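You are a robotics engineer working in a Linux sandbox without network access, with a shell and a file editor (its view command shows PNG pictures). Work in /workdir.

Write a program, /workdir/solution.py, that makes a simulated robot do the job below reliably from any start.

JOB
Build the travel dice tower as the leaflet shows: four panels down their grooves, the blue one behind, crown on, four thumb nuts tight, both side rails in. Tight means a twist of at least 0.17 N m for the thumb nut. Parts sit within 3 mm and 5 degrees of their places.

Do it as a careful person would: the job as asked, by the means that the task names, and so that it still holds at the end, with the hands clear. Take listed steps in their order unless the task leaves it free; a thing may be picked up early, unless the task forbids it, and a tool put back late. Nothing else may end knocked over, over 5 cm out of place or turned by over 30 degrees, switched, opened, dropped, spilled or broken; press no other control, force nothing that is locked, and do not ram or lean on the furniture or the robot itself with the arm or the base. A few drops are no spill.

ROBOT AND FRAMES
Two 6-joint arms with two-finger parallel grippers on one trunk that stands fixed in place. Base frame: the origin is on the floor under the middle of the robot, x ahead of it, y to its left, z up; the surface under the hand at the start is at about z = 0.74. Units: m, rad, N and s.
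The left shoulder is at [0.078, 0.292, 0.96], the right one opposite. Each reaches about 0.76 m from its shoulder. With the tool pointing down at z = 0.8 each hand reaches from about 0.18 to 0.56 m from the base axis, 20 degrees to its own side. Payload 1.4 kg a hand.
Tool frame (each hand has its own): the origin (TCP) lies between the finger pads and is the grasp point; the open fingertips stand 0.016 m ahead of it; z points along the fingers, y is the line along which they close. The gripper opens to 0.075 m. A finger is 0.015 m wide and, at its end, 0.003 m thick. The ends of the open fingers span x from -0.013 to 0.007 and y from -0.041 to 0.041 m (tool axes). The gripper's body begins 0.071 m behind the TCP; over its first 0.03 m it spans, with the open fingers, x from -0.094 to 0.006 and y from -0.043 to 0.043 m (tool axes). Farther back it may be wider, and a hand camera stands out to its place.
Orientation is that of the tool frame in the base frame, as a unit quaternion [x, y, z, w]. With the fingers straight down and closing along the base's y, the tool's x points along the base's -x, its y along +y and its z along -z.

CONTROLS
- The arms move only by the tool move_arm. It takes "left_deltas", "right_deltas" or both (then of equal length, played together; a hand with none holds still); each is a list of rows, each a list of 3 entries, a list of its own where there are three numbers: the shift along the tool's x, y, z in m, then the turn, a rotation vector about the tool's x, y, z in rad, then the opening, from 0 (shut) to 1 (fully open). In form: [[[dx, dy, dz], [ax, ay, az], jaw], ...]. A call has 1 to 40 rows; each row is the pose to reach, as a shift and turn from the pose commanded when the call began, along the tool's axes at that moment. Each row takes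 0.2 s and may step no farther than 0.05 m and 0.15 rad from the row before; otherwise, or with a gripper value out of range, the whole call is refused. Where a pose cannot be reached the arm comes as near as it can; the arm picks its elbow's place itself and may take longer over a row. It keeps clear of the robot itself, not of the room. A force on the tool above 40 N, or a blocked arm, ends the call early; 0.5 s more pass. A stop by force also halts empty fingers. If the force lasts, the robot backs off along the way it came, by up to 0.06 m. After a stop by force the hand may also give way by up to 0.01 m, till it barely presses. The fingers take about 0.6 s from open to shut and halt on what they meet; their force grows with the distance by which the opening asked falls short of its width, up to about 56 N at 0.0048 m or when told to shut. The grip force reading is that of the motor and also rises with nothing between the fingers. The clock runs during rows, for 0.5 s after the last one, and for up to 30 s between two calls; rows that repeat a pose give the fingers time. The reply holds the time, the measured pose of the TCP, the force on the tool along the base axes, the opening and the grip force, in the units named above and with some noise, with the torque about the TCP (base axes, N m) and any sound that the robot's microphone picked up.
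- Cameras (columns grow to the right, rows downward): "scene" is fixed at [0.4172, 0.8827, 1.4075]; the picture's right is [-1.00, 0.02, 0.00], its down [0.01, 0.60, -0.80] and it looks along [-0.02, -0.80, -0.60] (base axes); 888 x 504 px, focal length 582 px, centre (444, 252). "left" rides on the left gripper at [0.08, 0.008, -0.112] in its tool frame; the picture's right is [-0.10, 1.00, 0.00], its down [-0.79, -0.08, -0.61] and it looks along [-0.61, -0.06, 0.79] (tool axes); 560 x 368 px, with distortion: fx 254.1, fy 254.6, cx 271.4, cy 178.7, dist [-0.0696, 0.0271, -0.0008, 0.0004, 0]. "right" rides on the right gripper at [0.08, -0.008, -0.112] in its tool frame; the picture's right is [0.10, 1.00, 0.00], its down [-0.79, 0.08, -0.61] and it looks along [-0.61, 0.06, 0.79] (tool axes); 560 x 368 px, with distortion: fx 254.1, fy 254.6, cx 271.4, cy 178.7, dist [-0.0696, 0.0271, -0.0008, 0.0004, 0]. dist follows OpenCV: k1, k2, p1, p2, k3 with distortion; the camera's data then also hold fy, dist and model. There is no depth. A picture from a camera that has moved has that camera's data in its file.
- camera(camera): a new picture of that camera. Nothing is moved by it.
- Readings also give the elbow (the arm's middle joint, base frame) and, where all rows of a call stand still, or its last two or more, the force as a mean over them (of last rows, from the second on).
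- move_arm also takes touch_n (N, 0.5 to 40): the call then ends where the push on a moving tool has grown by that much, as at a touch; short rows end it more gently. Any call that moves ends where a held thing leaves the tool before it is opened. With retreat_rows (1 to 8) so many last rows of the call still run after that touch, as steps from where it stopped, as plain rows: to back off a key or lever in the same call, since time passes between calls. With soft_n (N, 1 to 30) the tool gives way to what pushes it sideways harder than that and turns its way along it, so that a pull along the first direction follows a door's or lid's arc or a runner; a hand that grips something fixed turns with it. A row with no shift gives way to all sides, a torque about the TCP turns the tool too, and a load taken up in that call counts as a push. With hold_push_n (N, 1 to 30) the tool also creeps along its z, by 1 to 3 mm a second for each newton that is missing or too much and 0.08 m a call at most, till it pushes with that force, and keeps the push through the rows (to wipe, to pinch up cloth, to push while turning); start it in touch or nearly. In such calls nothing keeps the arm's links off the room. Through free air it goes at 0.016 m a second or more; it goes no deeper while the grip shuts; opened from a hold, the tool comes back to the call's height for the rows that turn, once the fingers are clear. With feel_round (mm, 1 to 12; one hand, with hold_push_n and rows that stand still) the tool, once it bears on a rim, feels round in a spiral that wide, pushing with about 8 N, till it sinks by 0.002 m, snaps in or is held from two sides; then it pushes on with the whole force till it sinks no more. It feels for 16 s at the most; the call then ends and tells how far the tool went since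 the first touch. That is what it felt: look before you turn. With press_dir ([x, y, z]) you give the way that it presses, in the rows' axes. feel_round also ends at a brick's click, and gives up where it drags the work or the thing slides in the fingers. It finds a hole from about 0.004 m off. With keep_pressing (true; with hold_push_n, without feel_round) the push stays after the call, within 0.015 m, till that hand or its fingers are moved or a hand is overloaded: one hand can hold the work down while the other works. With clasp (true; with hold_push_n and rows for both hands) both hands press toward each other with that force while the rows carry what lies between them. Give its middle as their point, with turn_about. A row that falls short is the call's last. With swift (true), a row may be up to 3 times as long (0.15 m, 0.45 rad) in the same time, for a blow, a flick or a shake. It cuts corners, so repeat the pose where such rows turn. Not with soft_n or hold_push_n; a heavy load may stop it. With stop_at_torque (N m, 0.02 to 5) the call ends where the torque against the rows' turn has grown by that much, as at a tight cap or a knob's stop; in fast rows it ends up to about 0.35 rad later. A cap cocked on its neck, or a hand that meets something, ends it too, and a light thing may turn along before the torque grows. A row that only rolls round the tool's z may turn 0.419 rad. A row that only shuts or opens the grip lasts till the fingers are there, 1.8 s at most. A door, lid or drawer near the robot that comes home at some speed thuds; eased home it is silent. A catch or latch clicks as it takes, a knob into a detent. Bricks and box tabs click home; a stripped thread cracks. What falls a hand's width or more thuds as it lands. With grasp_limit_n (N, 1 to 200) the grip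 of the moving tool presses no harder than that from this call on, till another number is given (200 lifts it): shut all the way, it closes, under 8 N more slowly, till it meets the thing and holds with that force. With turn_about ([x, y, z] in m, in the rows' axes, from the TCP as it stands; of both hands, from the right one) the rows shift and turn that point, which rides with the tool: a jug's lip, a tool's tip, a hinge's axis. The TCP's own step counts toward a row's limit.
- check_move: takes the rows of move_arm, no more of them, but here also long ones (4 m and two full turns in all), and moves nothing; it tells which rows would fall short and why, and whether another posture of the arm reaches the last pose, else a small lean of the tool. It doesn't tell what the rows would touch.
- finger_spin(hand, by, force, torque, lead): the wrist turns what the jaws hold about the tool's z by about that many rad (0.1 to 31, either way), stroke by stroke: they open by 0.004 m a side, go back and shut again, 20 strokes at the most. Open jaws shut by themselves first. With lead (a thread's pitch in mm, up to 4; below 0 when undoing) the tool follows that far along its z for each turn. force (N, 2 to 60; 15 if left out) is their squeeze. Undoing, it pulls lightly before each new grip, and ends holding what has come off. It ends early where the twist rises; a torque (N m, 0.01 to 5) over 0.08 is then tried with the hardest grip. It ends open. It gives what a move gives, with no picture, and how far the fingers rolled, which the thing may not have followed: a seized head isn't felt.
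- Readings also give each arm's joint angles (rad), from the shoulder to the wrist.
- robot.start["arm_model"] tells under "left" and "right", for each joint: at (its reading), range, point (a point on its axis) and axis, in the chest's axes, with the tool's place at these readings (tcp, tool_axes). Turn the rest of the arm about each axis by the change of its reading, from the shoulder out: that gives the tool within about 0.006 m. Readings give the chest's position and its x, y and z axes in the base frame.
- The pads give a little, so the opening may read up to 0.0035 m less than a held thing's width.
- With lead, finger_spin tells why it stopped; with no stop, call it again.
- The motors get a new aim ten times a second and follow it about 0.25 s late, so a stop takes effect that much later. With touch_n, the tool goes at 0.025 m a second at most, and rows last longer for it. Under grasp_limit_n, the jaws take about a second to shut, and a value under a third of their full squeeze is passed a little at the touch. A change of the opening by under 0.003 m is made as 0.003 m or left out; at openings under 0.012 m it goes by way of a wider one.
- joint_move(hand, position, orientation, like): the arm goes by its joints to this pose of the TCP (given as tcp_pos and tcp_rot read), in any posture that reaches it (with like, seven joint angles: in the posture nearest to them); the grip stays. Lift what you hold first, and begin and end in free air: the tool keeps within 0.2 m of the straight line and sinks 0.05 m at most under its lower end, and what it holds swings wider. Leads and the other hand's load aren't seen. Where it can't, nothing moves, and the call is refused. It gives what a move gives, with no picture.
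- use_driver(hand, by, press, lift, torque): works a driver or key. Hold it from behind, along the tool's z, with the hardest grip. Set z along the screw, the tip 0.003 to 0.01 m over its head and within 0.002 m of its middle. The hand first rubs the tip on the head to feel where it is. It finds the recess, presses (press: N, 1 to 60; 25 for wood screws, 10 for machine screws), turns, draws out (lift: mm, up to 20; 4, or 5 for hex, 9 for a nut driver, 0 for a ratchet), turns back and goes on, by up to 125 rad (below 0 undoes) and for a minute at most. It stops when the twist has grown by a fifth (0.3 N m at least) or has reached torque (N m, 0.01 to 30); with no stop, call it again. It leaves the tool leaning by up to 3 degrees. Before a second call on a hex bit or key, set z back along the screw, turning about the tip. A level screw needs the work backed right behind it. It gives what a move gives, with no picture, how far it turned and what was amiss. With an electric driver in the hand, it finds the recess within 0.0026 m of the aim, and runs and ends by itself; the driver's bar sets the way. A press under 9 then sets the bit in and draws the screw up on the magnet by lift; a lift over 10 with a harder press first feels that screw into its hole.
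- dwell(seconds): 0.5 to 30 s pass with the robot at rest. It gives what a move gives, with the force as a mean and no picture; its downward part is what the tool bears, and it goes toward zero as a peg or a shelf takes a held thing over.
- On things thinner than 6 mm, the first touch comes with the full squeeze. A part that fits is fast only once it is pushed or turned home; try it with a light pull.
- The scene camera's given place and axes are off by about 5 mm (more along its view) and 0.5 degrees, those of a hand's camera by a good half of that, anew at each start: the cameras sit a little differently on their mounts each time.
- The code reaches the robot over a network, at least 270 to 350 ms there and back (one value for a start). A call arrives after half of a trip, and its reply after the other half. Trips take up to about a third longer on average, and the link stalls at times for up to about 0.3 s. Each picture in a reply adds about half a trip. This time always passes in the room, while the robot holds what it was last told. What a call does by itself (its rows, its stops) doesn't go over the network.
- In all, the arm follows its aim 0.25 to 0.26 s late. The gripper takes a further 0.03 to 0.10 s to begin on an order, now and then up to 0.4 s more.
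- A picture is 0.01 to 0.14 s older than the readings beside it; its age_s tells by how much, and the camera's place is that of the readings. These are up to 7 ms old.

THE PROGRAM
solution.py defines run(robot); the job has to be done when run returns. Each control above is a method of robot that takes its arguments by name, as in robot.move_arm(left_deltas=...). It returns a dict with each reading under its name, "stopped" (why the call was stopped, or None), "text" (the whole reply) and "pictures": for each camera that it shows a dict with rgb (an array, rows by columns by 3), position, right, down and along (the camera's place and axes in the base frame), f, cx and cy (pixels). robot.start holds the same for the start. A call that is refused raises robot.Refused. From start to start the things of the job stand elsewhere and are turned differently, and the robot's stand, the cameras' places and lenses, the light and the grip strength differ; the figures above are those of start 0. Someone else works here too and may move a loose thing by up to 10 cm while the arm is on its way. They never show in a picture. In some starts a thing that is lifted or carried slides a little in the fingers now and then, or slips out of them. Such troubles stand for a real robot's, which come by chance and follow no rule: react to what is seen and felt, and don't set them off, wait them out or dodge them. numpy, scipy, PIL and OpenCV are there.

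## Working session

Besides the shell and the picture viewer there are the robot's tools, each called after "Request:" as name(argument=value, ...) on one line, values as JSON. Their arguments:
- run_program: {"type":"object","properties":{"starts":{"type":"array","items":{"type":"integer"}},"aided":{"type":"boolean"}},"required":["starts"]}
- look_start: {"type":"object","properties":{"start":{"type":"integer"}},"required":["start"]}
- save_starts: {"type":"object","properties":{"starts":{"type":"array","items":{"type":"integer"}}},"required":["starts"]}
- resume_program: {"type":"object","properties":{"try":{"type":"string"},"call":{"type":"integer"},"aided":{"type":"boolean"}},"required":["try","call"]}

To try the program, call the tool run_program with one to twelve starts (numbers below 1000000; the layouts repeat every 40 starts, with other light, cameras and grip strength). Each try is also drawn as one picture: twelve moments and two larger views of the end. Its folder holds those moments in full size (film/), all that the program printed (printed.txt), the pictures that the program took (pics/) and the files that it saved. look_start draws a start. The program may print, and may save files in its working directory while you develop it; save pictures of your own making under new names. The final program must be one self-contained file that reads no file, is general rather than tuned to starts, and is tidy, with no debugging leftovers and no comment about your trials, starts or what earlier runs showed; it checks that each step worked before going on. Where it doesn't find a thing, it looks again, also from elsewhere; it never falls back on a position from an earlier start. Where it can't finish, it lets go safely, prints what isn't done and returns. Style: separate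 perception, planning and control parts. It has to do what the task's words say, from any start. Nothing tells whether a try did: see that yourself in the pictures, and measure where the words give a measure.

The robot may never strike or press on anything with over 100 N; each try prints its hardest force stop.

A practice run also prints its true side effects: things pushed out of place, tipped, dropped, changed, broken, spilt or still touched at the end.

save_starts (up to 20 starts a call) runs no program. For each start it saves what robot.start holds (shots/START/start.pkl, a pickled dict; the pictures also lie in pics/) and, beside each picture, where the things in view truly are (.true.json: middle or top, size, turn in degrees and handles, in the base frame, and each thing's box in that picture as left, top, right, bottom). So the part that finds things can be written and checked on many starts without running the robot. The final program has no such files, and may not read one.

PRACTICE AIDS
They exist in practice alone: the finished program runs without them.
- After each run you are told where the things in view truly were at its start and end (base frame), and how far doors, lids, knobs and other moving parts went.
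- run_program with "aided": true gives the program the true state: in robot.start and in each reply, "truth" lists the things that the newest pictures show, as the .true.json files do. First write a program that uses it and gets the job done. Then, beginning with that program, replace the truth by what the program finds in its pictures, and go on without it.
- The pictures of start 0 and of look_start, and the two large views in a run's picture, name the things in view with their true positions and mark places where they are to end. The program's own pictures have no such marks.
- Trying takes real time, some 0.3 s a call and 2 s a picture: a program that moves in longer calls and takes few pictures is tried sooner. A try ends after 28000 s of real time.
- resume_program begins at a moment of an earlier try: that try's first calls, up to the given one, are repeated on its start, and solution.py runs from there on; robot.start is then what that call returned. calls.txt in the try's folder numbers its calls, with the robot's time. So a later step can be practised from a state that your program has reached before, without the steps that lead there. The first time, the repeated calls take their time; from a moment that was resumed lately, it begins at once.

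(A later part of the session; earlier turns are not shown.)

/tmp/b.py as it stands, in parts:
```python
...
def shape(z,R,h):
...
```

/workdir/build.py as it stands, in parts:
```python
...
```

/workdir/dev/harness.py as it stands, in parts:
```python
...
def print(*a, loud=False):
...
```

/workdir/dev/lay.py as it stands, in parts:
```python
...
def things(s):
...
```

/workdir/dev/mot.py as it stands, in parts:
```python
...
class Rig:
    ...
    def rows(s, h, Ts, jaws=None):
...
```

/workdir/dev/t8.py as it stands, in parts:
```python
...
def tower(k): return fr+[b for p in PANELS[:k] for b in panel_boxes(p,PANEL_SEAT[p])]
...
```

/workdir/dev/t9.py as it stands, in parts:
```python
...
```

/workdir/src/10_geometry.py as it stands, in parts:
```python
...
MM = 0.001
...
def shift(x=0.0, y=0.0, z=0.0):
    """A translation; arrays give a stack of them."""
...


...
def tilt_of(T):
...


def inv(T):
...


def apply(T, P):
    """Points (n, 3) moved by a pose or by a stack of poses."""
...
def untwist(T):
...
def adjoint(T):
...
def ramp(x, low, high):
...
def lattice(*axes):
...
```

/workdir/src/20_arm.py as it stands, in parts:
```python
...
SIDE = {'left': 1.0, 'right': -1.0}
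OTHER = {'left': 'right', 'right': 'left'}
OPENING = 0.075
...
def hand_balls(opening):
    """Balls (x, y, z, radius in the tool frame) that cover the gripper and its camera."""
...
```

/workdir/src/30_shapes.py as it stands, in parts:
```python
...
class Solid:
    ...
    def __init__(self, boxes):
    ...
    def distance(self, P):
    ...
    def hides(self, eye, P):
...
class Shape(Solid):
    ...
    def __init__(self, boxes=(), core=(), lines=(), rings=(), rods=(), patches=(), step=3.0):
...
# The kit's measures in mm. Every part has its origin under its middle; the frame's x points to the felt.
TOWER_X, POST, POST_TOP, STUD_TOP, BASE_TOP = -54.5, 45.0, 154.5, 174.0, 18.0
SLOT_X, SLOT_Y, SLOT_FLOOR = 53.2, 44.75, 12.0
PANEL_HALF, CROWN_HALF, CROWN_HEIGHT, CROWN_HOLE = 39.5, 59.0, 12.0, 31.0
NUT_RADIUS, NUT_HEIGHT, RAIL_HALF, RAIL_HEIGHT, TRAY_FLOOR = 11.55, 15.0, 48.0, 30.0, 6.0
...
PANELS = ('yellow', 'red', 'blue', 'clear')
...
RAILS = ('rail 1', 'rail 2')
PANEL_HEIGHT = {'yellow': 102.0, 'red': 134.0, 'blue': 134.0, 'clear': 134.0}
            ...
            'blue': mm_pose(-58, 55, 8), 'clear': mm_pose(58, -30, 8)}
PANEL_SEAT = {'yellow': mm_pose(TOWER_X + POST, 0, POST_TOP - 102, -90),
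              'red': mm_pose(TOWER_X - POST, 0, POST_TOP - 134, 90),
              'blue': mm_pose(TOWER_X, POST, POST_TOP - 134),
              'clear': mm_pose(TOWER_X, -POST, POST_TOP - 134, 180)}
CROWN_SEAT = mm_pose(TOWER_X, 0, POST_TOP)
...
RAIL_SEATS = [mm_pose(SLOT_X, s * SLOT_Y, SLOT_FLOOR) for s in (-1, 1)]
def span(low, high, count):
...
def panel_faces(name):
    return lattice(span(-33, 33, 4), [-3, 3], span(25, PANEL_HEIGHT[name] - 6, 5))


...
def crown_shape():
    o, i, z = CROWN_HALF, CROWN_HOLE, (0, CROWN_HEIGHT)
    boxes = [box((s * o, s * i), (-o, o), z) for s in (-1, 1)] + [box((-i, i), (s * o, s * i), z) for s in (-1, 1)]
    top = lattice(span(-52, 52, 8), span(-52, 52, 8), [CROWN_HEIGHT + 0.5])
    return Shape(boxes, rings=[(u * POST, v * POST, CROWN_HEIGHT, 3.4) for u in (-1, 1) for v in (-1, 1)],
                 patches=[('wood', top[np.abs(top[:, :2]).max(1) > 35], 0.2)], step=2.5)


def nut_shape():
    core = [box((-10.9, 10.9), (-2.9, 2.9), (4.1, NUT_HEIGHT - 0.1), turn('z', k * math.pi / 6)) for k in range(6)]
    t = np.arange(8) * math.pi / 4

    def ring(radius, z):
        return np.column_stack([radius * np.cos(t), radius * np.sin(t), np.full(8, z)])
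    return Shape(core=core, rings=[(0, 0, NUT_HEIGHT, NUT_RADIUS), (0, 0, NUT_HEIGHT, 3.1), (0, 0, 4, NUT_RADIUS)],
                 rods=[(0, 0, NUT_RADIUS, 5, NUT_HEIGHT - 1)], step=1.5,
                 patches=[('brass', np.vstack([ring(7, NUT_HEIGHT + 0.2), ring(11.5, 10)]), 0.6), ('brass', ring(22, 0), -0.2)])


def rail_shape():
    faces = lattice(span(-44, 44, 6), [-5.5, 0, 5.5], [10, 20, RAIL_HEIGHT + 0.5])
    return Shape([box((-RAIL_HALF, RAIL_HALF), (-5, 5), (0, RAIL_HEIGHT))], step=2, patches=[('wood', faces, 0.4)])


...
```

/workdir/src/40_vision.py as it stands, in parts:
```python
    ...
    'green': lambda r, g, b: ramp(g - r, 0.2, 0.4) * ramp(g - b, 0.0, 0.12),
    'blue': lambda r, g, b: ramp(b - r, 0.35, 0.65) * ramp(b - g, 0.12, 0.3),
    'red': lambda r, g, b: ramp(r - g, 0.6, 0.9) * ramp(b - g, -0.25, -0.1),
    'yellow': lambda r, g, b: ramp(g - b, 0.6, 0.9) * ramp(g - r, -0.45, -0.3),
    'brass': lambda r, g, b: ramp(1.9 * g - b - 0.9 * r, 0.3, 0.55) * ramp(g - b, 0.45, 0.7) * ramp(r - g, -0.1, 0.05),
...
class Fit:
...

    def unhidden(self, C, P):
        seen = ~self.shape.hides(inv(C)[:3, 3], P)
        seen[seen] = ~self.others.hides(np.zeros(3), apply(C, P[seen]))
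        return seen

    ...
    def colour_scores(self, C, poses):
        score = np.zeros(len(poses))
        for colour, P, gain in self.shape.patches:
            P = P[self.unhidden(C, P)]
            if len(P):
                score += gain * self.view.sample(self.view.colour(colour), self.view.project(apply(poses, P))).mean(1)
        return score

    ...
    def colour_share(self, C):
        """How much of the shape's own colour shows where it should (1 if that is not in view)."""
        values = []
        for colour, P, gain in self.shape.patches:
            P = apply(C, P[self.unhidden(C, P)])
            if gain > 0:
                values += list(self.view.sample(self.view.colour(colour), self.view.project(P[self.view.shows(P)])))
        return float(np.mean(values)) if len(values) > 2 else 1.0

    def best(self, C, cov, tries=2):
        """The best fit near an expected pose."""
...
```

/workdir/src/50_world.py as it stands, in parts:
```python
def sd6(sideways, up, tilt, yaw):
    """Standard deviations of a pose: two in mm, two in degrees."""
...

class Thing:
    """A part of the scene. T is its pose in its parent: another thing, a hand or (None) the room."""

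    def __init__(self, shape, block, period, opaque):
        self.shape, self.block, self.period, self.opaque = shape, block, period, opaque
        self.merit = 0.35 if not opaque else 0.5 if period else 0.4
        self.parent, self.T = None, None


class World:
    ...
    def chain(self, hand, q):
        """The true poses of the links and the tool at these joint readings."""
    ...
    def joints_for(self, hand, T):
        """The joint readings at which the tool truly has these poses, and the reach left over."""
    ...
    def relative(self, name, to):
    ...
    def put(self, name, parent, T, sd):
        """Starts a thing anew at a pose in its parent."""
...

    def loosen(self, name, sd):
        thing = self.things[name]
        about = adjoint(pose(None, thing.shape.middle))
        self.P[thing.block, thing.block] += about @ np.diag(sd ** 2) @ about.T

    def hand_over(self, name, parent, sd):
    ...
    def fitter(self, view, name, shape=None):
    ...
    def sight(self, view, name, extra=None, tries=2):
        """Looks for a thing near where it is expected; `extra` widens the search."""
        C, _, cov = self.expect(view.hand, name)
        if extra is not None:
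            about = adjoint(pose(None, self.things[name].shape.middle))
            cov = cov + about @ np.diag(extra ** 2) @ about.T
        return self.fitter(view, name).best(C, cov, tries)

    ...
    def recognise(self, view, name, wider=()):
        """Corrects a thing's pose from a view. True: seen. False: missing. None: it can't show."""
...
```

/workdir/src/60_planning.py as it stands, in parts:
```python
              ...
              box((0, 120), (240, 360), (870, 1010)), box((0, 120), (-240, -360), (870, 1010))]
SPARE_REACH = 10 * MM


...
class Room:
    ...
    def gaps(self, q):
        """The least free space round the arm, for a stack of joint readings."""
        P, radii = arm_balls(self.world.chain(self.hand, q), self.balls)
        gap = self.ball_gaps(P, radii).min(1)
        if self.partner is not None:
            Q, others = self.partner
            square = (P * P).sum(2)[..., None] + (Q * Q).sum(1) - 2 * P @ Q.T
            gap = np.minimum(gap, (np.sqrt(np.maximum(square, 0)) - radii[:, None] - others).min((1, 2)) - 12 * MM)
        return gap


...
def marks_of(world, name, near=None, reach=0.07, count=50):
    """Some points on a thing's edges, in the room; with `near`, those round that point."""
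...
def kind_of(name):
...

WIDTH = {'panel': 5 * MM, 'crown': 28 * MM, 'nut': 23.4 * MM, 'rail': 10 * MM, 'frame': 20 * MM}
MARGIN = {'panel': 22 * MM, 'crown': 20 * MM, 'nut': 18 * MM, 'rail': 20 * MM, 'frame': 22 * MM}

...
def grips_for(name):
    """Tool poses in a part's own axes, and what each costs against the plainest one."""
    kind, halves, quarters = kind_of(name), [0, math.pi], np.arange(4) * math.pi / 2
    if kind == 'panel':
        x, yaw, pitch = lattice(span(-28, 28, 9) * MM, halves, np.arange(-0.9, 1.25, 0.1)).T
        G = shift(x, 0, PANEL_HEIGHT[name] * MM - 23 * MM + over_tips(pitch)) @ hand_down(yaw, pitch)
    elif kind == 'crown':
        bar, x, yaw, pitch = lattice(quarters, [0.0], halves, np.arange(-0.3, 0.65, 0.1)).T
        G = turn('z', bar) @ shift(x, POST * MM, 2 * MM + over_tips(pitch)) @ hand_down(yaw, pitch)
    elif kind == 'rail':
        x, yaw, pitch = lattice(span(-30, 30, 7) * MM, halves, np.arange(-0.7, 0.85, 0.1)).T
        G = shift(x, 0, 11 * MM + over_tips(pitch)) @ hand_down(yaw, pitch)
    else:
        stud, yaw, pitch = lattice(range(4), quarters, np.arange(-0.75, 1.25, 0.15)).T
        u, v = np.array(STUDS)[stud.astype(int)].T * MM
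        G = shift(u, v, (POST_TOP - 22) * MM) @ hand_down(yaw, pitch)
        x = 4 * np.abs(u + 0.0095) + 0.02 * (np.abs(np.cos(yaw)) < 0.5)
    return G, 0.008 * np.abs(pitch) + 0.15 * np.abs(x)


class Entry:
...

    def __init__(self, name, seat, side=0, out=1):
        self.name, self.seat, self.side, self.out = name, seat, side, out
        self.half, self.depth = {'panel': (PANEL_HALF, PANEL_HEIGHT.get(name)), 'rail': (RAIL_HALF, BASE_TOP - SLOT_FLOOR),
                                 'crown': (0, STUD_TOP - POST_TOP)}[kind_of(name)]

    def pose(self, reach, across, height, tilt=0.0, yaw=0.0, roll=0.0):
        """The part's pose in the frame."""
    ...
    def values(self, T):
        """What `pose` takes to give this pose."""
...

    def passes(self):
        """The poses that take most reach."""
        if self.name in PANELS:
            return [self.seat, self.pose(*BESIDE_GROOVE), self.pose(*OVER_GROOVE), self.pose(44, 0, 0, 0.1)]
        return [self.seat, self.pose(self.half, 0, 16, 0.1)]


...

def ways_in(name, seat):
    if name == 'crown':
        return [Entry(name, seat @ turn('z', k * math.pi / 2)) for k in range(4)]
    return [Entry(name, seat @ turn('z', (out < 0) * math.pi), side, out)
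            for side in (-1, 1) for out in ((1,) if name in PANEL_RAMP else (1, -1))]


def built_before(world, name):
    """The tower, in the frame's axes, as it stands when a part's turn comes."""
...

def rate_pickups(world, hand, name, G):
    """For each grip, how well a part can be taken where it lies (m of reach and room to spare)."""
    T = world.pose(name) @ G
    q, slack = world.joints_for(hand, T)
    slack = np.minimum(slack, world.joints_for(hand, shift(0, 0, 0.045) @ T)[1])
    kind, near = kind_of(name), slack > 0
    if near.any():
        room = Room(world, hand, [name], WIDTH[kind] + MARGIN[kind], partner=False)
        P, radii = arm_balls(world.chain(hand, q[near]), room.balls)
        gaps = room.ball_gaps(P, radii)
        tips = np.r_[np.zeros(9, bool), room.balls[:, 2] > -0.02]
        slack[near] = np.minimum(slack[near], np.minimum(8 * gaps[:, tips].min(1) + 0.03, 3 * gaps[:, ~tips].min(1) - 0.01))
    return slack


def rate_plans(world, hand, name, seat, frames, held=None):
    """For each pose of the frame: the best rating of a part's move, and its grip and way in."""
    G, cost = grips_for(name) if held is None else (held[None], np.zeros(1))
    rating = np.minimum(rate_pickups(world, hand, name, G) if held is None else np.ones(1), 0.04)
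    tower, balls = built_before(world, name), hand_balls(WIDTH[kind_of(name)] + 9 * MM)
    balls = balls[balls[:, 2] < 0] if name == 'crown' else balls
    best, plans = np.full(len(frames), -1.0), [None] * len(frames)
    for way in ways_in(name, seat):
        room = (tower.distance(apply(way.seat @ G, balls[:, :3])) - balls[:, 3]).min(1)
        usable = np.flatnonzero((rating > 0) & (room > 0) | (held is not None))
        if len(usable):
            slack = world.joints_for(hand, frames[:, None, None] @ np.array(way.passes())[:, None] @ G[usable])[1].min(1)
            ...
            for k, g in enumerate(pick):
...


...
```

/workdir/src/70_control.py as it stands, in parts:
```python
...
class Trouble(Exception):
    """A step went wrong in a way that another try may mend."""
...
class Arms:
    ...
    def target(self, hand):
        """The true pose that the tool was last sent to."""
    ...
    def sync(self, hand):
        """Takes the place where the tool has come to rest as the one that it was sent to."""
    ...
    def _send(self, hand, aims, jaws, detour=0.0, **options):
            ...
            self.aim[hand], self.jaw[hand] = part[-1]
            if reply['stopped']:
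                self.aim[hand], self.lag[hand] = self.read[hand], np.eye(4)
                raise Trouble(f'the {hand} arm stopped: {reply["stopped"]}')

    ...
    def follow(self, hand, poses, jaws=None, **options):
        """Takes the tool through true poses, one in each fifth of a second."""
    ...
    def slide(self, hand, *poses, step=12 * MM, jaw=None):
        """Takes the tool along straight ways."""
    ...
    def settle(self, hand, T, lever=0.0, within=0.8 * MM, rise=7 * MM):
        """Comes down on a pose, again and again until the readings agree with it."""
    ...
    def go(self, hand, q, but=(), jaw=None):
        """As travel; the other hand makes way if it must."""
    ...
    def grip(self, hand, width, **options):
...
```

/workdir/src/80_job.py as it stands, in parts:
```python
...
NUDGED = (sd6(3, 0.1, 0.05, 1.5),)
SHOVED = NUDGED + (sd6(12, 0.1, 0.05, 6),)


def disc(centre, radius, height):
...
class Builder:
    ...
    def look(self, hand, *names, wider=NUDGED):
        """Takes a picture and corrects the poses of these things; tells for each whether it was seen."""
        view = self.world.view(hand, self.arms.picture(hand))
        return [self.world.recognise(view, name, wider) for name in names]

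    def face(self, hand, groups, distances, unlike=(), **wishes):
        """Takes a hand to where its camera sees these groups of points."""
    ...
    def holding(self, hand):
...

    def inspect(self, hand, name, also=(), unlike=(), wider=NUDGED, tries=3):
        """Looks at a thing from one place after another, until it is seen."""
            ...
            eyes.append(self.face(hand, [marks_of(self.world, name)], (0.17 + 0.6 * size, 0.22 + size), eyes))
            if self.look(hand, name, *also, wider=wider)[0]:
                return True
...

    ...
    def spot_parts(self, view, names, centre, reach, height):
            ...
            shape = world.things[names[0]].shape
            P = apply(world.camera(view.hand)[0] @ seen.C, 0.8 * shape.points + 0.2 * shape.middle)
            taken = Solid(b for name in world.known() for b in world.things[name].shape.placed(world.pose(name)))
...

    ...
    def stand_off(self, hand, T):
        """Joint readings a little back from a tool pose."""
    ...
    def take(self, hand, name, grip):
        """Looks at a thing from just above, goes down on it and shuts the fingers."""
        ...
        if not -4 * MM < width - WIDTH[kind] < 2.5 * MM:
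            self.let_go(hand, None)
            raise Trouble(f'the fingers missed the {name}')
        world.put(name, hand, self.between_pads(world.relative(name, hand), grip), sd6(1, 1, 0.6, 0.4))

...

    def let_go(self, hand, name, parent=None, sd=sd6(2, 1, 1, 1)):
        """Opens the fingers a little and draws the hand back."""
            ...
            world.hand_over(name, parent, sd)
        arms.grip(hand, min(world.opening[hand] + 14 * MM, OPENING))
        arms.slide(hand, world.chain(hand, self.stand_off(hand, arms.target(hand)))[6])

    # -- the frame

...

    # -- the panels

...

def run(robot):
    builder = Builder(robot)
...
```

View /workdir/v/m.png

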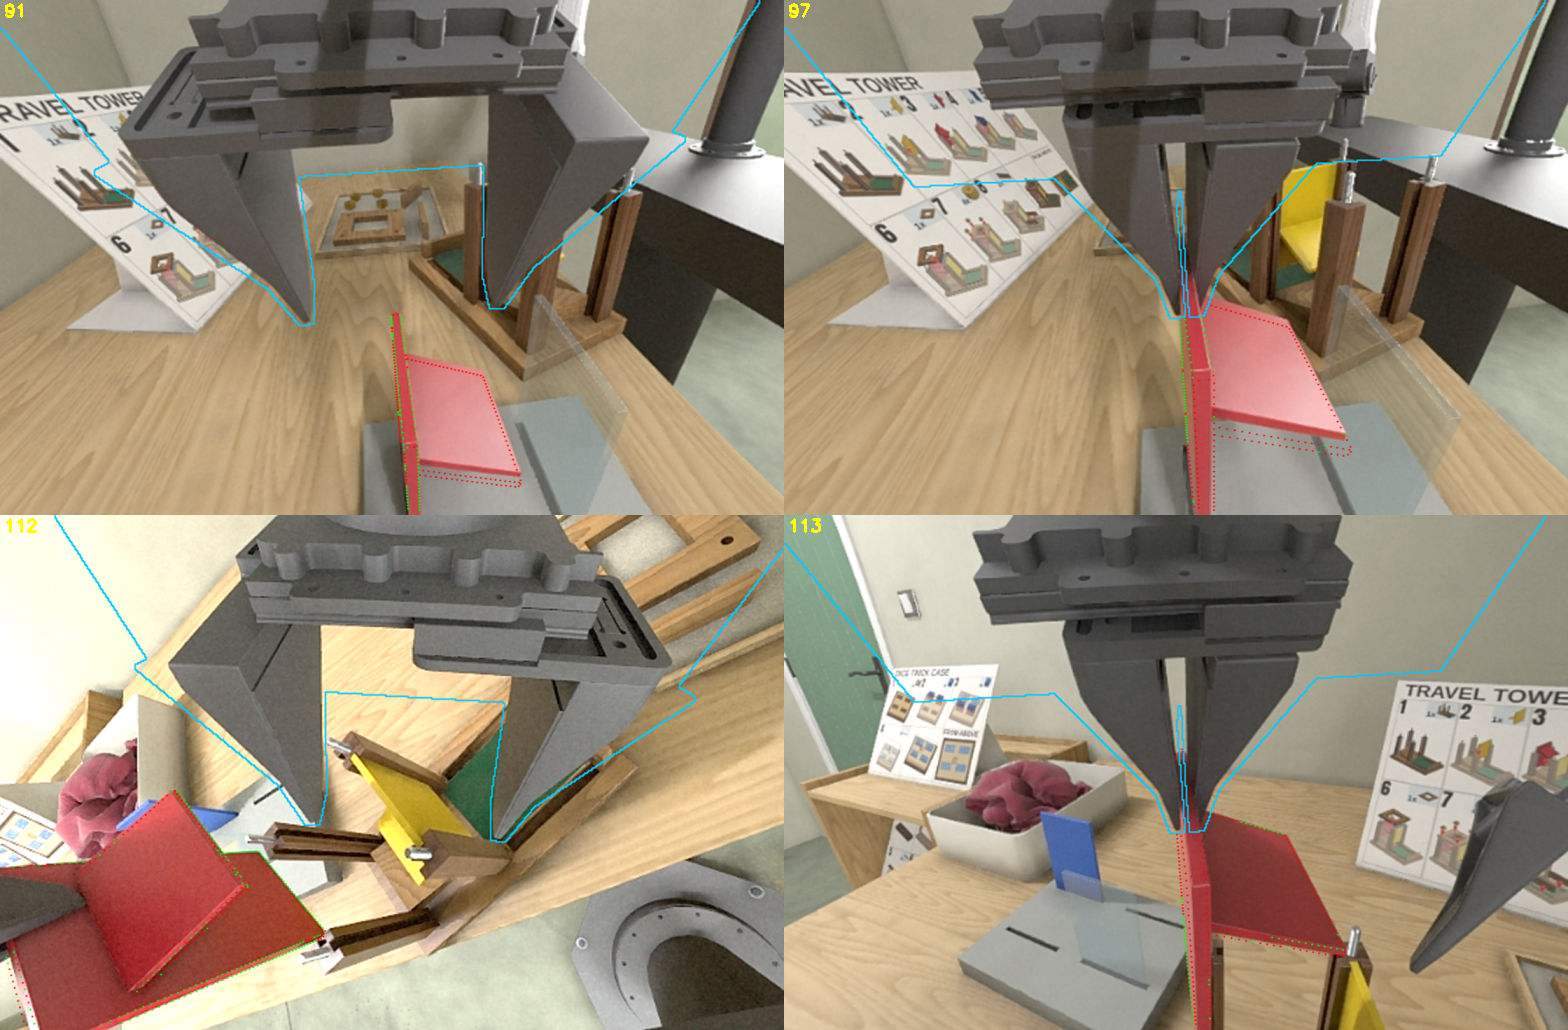

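```bash
cd /workdir && python - <<'E'
from dev.ed import *
# colours and patches
sub(40,"ramp(b - r, 0.35, 0.65) * ramp(b - g, 0.12, 0.3)","ramp(b - r, 0.15, 0.4) * ramp(b - g, 0.1, 0.25)")
sub(40,"ramp(r - g, 0.6, 0.9) * ramp(b - g, -0.25, -0.1)","ramp(r - g, 0.25, 0.5) * ramp(b - g, -0.22, -0.08)")
sub(40,"ramp(g - b, 0.6, 0.9) * ramp(g - r, -0.45, -0.3)","ramp(1.9 * g - b - 0.9 * r, 0.25, 0.5) * ramp(r - g, -0.1, 0.05)")
sub(40,"""    def unhidden(self, C, P):
        seen = ~self.shape.hides(inv(C)[:3, 3], P)
""","""    def unhidden(self, C, P, inner=False):
        \"\"\"With `inner`, a point inside the shape stands for the surface in front of it.\"\"\"
        seen = ~self.shape.hides(inv(C)[:3, 3], P) | (inner and self.shape.distance(P) < 0)
""")
sub(40,"            P = P[self.unhidden(C, P)]\n","            P = P[self.unhidden(C, P, True)]\n")
sub(40,"P = apply(C, P[self.unhidden(C, P)])","P = apply(C, P[self.unhidden(C, P, True)])")
sub(30,"lattice(span(-33, 33, 4), [-3, 3], span(25, PANEL_HEIGHT[name] - 6, 5))","lattice(span(-33, 33, 5), [0], span(25, PANEL_HEIGHT[name] - 4, 6))")
sub(30,"lattice(span(-44, 44, 6), [-5.5, 0, 5.5], [10, 20, RAIL_HEIGHT + 0.5])","lattice(span(-44, 44, 6), [0], [10, 18, 26])")
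sub(30,"span(-52, 52, 8), [CROWN_HEIGHT + 0.5])","span(-52, 52, 8), [CROWN_HEIGHT - 2])")
sub(30,"np.vstack([ring(7, NUT_HEIGHT + 0.2), ring(11.5, 10)])","np.vstack([ring(7, 13), ring(7, 8)])")
sub(30,"TOWER_X, POST, POST_TOP, STUD_TOP, BASE_TOP = -54.5, 45.0, 154.5, 174.0, 18.0","TOWER_X, POST, POST_TOP, STUD_TOP, BASE_TOP, PANEL_TOP = -54.5, 45.0, 154.5, 174.0, 18.0, 152.0")
s=open('src/30_shapes.py').read().replace("POST_TOP - 102","PANEL_TOP - 102").replace("POST_TOP - 134","PANEL_TOP - 134"); open('src/30_shapes.py','w').write(s)
# doubts of held things are told in the tool's axes
sub(50,"""    def loosen(self, name, sd):
        thing = self.things[name]
        about = adjoint(pose(None, thing.shape.middle))
        self.P[thing.block, thing.block] += about @ np.diag(sd ** 2) @ about.T
""","""    def spread(self, name, sd):
        \"\"\"The covariance for deviations about a thing's middle; for a held thing, about the tool.\"\"\"
        thing = self.things[name]
        about = adjoint(inv(thing.T) if thing.parent in SIDE else pose(None, thing.shape.middle))
        return about @ np.diag(sd ** 2) @ about.T

    def loosen(self, name, sd):
        block = self.things[name].block
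        self.P[block, block] += self.spread(name, sd)
""")
sub(50,"""        if extra is not None:
            about = adjoint(pose(None, self.things[name].shape.middle))
            cov = cov + about @ np.diag(extra ** 2) @ about.T
        return self.fitter(view, name).best(C, cov, tries)""","""        return self.fitter(view, name).best(C, cov if extra is None else cov + self.spread(name, extra), tries)""")
sub(50,"class Thing:",'''def sd_in_pads(slide, pitch):
    """The same for a thing between the pads: it slides (mm) and turns (degrees) along them."""
    return np.r_[slide * MM, 0.4 * MM, slide * MM, np.radians([0.6, pitch, 0.6])]


class Thing:''')
sub(60,"radii[:, None] - others).min((1, 2)) - 12 * MM)","radii[:, None] - others).min((1, 2)) - ARM_TO_ARM)")
sub(60,"SPARE_REACH = 10 * MM\n","SPARE_REACH, ARM_TO_ARM = 10 * MM, 35 * MM\n")
sub(60,"""    def __init__(self, name, seat, side=0, out=1):
        self.name, self.seat, self.side, self.out = name, seat, side, out
        self.half, self.depth = {'panel': (PANEL_HALF, PANEL_HEIGHT.get(name)), 'rail': (RAIL_HALF, BASE_TOP - SLOT_FLOOR),
                                 'crown': (0, STUD_TOP - POST_TOP)}[kind_of(name)]
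""","""    def __init__(self, name, seat, side=1, out=1):
        self.name, self.seat, self.side, self.out = name, seat, side, out
        self.half, mouth = {'panel': (PANEL_HALF, POST_TOP), 'rail': (RAIL_HALF, BASE_TOP)}.get(kind_of(name), (0, STUD_TOP))
        self.depth = mouth - seat[2, 3] / MM
""")
cut(60,"    def passes(self):","def ways_in",'''    def hover(self):
        """Where the part is measured before it goes in."""
        return self.pose(*{'panel': BESIDE_GROOVE, 'rail': OVER_SLOT}.get(kind_of(self.name), OVER_STUD))

    def passes(self):
        """The poses that take most reach."""
        return [self.seat, self.hover()] + [self.pose(*OVER_GROOVE), self.pose(44, 0, 0, 0.1)] * (self.name in PANELS)


BESIDE_GROOVE, OVER_GROOVE = (30, 22, 9, 0.1, 0.16), (31, -2, 9, 0.1, 0.16)
OVER_SLOT, OVER_STUD = (46, 0, 32, 0.06), (0, 0, 12)


''')
sub(60,"""    tower, balls = built_before(world, name), hand_balls(WIDTH[kind_of(name)] + 9 * MM)
    balls = balls[balls[:, 2] < 0] if name == 'crown' else balls
    best,""","""    best,""")
sub(60,"room = (tower.distance(apply(way.seat @ G, balls[:, :3])) - balls[:, 3]).min(1)","room = finger_room(world, name, way.seat @ G)")
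sub(60,"def rate_pickups(",'''def finger_room(world, name, tools):
    """The free space round the fingers as they let go of a part, for tool poses in the frame."""
    balls = hand_balls(WIDTH[kind_of(name)] + RELEASE)
    balls = balls[balls[:, 2] < 0] if name == 'crown' else balls
    return (built_before(world, name).distance(apply(tools, balls[:, :3])) - balls[:, 3]).min(1)


def rate_pickups(''')
sub(60,"'nut': 23.4 * MM","'nut': 23 * MM")
sub(60,"MARGIN = {","RELEASE = 9 * MM\nMARGIN = {")
sub(60,"PANEL_HEIGHT[name] * MM - 23 * MM + over_tips","PANEL_HEIGHT[name] * MM - 21 * MM + over_tips")
sub(70,"""            if reply['stopped']:
                self.aim[hand], self.lag[hand] = self.read[hand], np.eye(4)
                raise Trouble(f'the {hand} arm stopped: {reply["stopped"]}')""","""            if reply['stopped'] or 'out of reach' in reply['text']:
                self.aim[hand], self.lag[hand] = self.read[hand], np.eye(4)
                raise Trouble(f'the {hand} arm stopped: {reply["stopped"] or "out of reach"}')""")
sub(80,"SHOVED = NUDGED + (sd6(12, 0.1, 0.05, 6),)\n","SHOVED = NUDGED + (sd6(12, 0.1, 0.05, 6),)\nSLID = (sd_in_pads(3, 3), sd_in_pads(8, 9))\n")
sub(80,"return [self.world.recognise(view, name, wider) for name in names]","return [self.world.recognise(view, name, SLID if self.world.things[name].parent in SIDE else wider) for name in names]")
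sub(80,"0.8 * shape.points + 0.2 * shape.middle)","shape.points * (0.8, 0.8, 0) + shape.middle)")
sub(80,"grip), sd6(1, 1, 0.6, 0.4))","grip), sd_in_pads(1.5, 1.2))")
sub(80,"world.opening[hand] + 14 * MM","world.opening[hand] + RELEASE")
cut(80,"    # -- the panels","def run(",'''    # -- parts on their way to the frame

    def fetch(self, hand, name, seat):
        """Takes and lifts a part, unless the hand has it already, and tells its way into its seat."""
        world, arms = self.world, self.arms
        frame = world.pose('frame')[None]
        if self.holding(hand) != name:
            plan = rate_plans(world, hand, name, seat, frame)[1][0]
            if plan is None:
                raise Trouble(f'the {name} is out of reach')
            self.take(hand, name, plan[0])
            arms.slide(hand, shift(0, 0, 0.035) @ arms.target(hand), step=6 * MM)
            arms.sync(hand)
            self.look(hand, name)
        return rate_plans(world, hand, name, seat, frame, inv(world.relative(name, hand)))[1][0][1]

    def tool_for(self, hand, name, T):
        """The tool's pose that gives a held part this pose in the frame."""
        return self.world.pose('frame') @ T @ inv(self.world.relative(name, hand))

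    def watch(self, hand, way):
        """Measures a held part against the frame with both cameras; tells whether that is sure enough."""
        world, name = self.world, way.name
        seen = np.array([self.look(eye, 'frame', name) for eye in (OTHER[hand], hand)], bool)
        doubt = max(world.doubt(name, 'frame', (s * way.half * MM, 0, 0)) for s in (-1, 1))
        print('watch', way.values(world.relative(name, 'frame')), 'doubt %.2f' % (1000 * doubt))
        return seen.any(0).all() and doubt < 1.1 * MM

    def present(self, hand, way):
        """Brings a held part near its seat, and the other hand to where it sees both."""
        world, name, eyes = self.world, way.name, []
        q = world.joints_for(hand, np.array([self.tool_for(hand, name, T) for T in way.passes()]))[0]
        self.arms.go(hand, q[1])
        mouth = apply(world.pose('frame') @ way.seat, (0, 0, way.depth * MM))
        for _ in range(3):
            groups = [marks_of(world, 'frame', mouth), marks_of(world, name, mouth)]
            eyes.append(self.face(OTHER[hand], groups, (0.17, 0.25), eyes, partner=q, steep=0.3))
            if self.watch(hand, way):
                return self.arms.sync(hand)
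        raise Trouble(f'the {name} cannot be seen well enough over the frame')

    def steer(self, hand, way, *rows):
        """Takes a held part through rows of Entry values; tells where it has got to."""
        self.arms.follow(hand, [self.tool_for(hand, way.name, way.pose(*row)) for row in rows])
        at = way.values(self.world.relative(way.name, 'frame'))
        print('steer', np.array(rows[-1]), '->', at, self.arms.reply[hand + '_force'])
        return at

    def poise(self, hand, way, values, within=1.2 * MM):
        self.arms.settle(hand, self.tool_for(hand, way.name, way.pose(*values)), way.half * MM * 2, within, 5 * MM)

    def seat_part(self, hand, name, seat, insert):
        """Puts a part in its seat by the given skill, which tells whether it went in."""
        world = self.world
        if world.things[name].parent != 'frame':
            way = self.fetch(hand, name, seat)
            self.present(hand, way)
            if not insert(hand, way):
                self.withdraw(hand, way)
                raise Trouble(f'the {name} did not go in')
            world.put(name, 'frame', way.seat, sd6(0.4, 2, 0.3, 0.3))
            self.let_go(hand)
        self.check_seated(hand, name, seat)

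    def withdraw(self, hand, way):
        height = way.values(self.world.relative(way.name, 'frame'))[2]
        self.arms.slide(hand, shift(0, 0, (12 - min(height, 0)) * MM) @ self.world.pose(hand), step=5 * MM)
        self.arms.sync(hand)

    def check_seated(self, hand, name, seat):
        world = self.world
        seen = [self.look(eye, 'frame', name, wider=())[1] for eye in SIDE]
        if not any(seen) and not self.inspect(hand, name, before=['frame'], wider=()):
            raise Trouble(f'the {name} is not seen in its place')
        T = world.relative(name, 'frame')
        print('seated', untwist(inv(seat) @ T))
        if np.linalg.norm(T[:3, 3] - seat[:3, 3]) > 2.5 * MM or tilt_of(T) > 0.05:
            raise Trouble(f'the {name} is not home')

    def lower_home(self, hand, way, reach):
        """Lets a part that has entered down into its seat, as far as the fingers have room."""
        lifts = np.arange(0, 30, 2)
        tools = shift(0, 0, lifts * MM) @ way.seat @ inv(self.world.relative(way.name, hand))
        short = lifts[np.argmax(finger_room(self.world, way.name, tools) > 0)]
        goal, height = (short or -4) - way.depth, way.values(self.world.relative(way.name, 'frame'))[2]
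        while height > goal + 6:
            low = max(goal, height - 55)
            before, height = height, self.steer(hand, way, *[(reach, 0, h) for h in np.arange(low, height, 5)[::-1]])[2]
            if height > before - 2:
                return False
        return True

    # -- the skills for each kind of part

    def insert_panel(self, hand, way):
        """One corner of the foot is swept along a post till it slips into the groove; then the other sinks in."""
        self.arms.slide(hand, self.tool_for(hand, way.name, way.pose(*OVER_GROOVE)), step=5 * MM)
        self.arms.sync(hand)
        self.watch(hand, way)
        self.poise(hand, way, (31, -2, -4, 0.1, 0.16))
        at = self.steer(hand, way, *np.linspace((31, -2, -4, 0.1, 0.16), (38.5, -2, -4, 0.1, 0.16), 5))
        inside, last = min(at[0] + 2.4, 38.5), (38.5, -2, -4, 0.1, 0.16)
        for sweep in (5, -6, 8, -9):
            far, pressed = (41, sweep, -4, 0.1, 0.16), (43.5, 0, -4, 0.1, 0.08)
            at, last = self.steer(hand, way, *np.linspace(last, far, 9), *np.linspace(far, pressed, 7)), pressed
            if at[0] > inside:
                break
        else:
            return False
        self.steer(hand, way, *np.linspace(pressed, (43.5, 0, -4, 0.1, 0), 4),
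                   *[(43.5 - k / 5, 0, -4 - k / 3, 0.1 - k / 150, 0.025 * math.sin(k * math.pi / 3)) for k in range(1, 13)],
                   *np.linspace((41, 0, -8, 0.02, 0), (40, 0, -16, 0, 0), 4))
        for swing in (0.04, 0.07, None):
            at = way.values(self.world.relative(way.name, 'frame'))
            if at[2] - 79 * at[3] < 0 and at[2] + 79 * at[3] < -8:
                return self.lower_home(hand, way, PANEL_HALF)
            if swing:
                self.steer(hand, way, *[(42, 0, -12 - k / 4, 0, swing * math.sin(k * math.pi / 4)) for k in range(1, 17)])
        return False

    def insert_crown(self, hand, way):
        """The crown circles a little as it sinks onto the studs' points."""
        self.poise(hand, way, (0, 0, 4))
        self.watch(hand, way)
        self.poise(hand, way, (0, 0, 3), 0.8 * MM)
        for radius in (1.5, 3, 4.5):
            t = np.arange(1, 19)
            wide = radius * np.minimum(1, np.minimum(t, 18 - t) / 4)
            at = self.steer(hand, way, *np.column_stack([wide * np.cos(t), wide * np.sin(t), 2 - 0.55 * t, 0 * t, 0.008 * wide * np.sin(0.6 * t)]))
            if at[2] < -4.5:
                return self.lower_home(hand, way, 0)
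        return False

    def insert_rail(self, hand, way):
        """One end of the rail goes into the slot and along to its end; then the other sinks in."""
        self.arms.slide(hand, self.tool_for(hand, way.name, way.pose(46, 0, 7, 0.06)), step=5 * MM)
        self.arms.sync(hand)
        self.watch(hand, way)
        self.poise(hand, way, (46, 0, 3, 0.06))
        for swing in (1.5, 3, 4.5):
            self.steer(hand, way, *[(46, swing * math.sin(k * math.pi / 3), 2 - 0.65 * k, 0.06) for k in range(1, 13)])
            at = self.steer(hand, way, *[(min(46 + k, 51), 0, -6 - k / 4, max(0.06 - 0.007 * k, -0.01), 0.012 * swing * math.sin(k * math.pi / 3))
                                         for k in range(1, 13)], (48, 0, -10), (48, 0, -10))
            if max(at[2], at[2] + 96 * at[3]) < -3:
                return True
        return False

    def steps(self):
        def part(hand, name, seat, insert):
            return f'fit the {name}', lambda: self.seat_part(hand, name, seat, insert)
        return ([('learn the cameras', self.learn_cameras), ('find the kit', self.survey), ('set the frame', self.place_frame)]
                + [part('left', name, PANEL_SEAT[name], self.insert_panel) for name in PANELS]
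                + [part('right', 'crown', CROWN_SEAT, self.insert_crown)]
                + [part('right', name, seat, self.insert_rail) for name, seat in zip(RAILS, RAIL_SEATS)])

    def insist(self, title, step):
        for attempt in range(4):
            try:
                step()
                return True
            except Trouble as trouble:
                print(f'{title}: {trouble}', loud=True)
        return False


''')
sub(80,"at[2] - 79 * at[3] < 0 and at[2] + 79 * at[3] < -8","at[2] + 79 * at[3] < -8")
cut(80,"    def let_go(self","    # -- the frame",'''    def let_go(self, hand):
        """Opens the fingers a little and draws the hand back."""
        world, arms = self.world, self.arms
        arms.grip(hand, min(world.opening[hand] + RELEASE, OPENING))
        arms.slide(hand, world.chain(hand, self.stand_off(hand, arms.target(hand)))[6])

''')
s=open('src/80_job.py').read().replace("self.let_go(hand, None)","self.let_go(hand)"); open('src/80_job.py','w').write(s)
sub(80,"def inspect(self, hand, name, also=(), unlike=(),","def inspect(self, hand, name, also=(), before=(), unlike=(),")
sub(80,"if self.look(hand, name, *also, wider=wider)[0]:","if self.look(hand, *before, name, *also, wider=wider)[len(before)]:")
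E
python dev/t9.py 0 2 33 && python build.py
```

```text
 0 F 0.367 0.124  -70 r 28 | ye 39 p 11 re 35 p 17 bl 38 p 22 cl 37 p 22 cr 34 p 34 ra 37 p 34 ra 36 p 34 ['l 15/15 gap15'] 1.5s 0.5s
 2 F 0.397 -0.053 -100 r  4 | ye 20 p 22 re 23 p 34 bl  1 p-22 cl 37 p 40 cr 39 p 11 ra 37 p 34 ra 37 p 34 ['r 26/26 gap22'] 1.6s 0.6s
33 F 0.411 0.075  -90 r 12 | ye 38 p 17 re 19 p 34 bl  9 p-28 cl 37 p 40 cr 27 p 34 ra 37 p 34 ra 37 p 34 ['l 32/32 gap15'] 1.3s 0.6s
```

```bash
cd /workdir; ls; wc -l src/*.py
```

```text
build.py
dev
mont.py
pics
runs
sh.py
shots
show.py
solution.py
src
start0
v
  131 src/10_geometry.py
  104 src/20_arm.py
  231 src/30_shapes.py
  222 src/40_vision.py
  310 src/50_world.py
  386 src/60_planning.py
  127 src/70_control.py
  384 src/80_job.py
 1895 total
```

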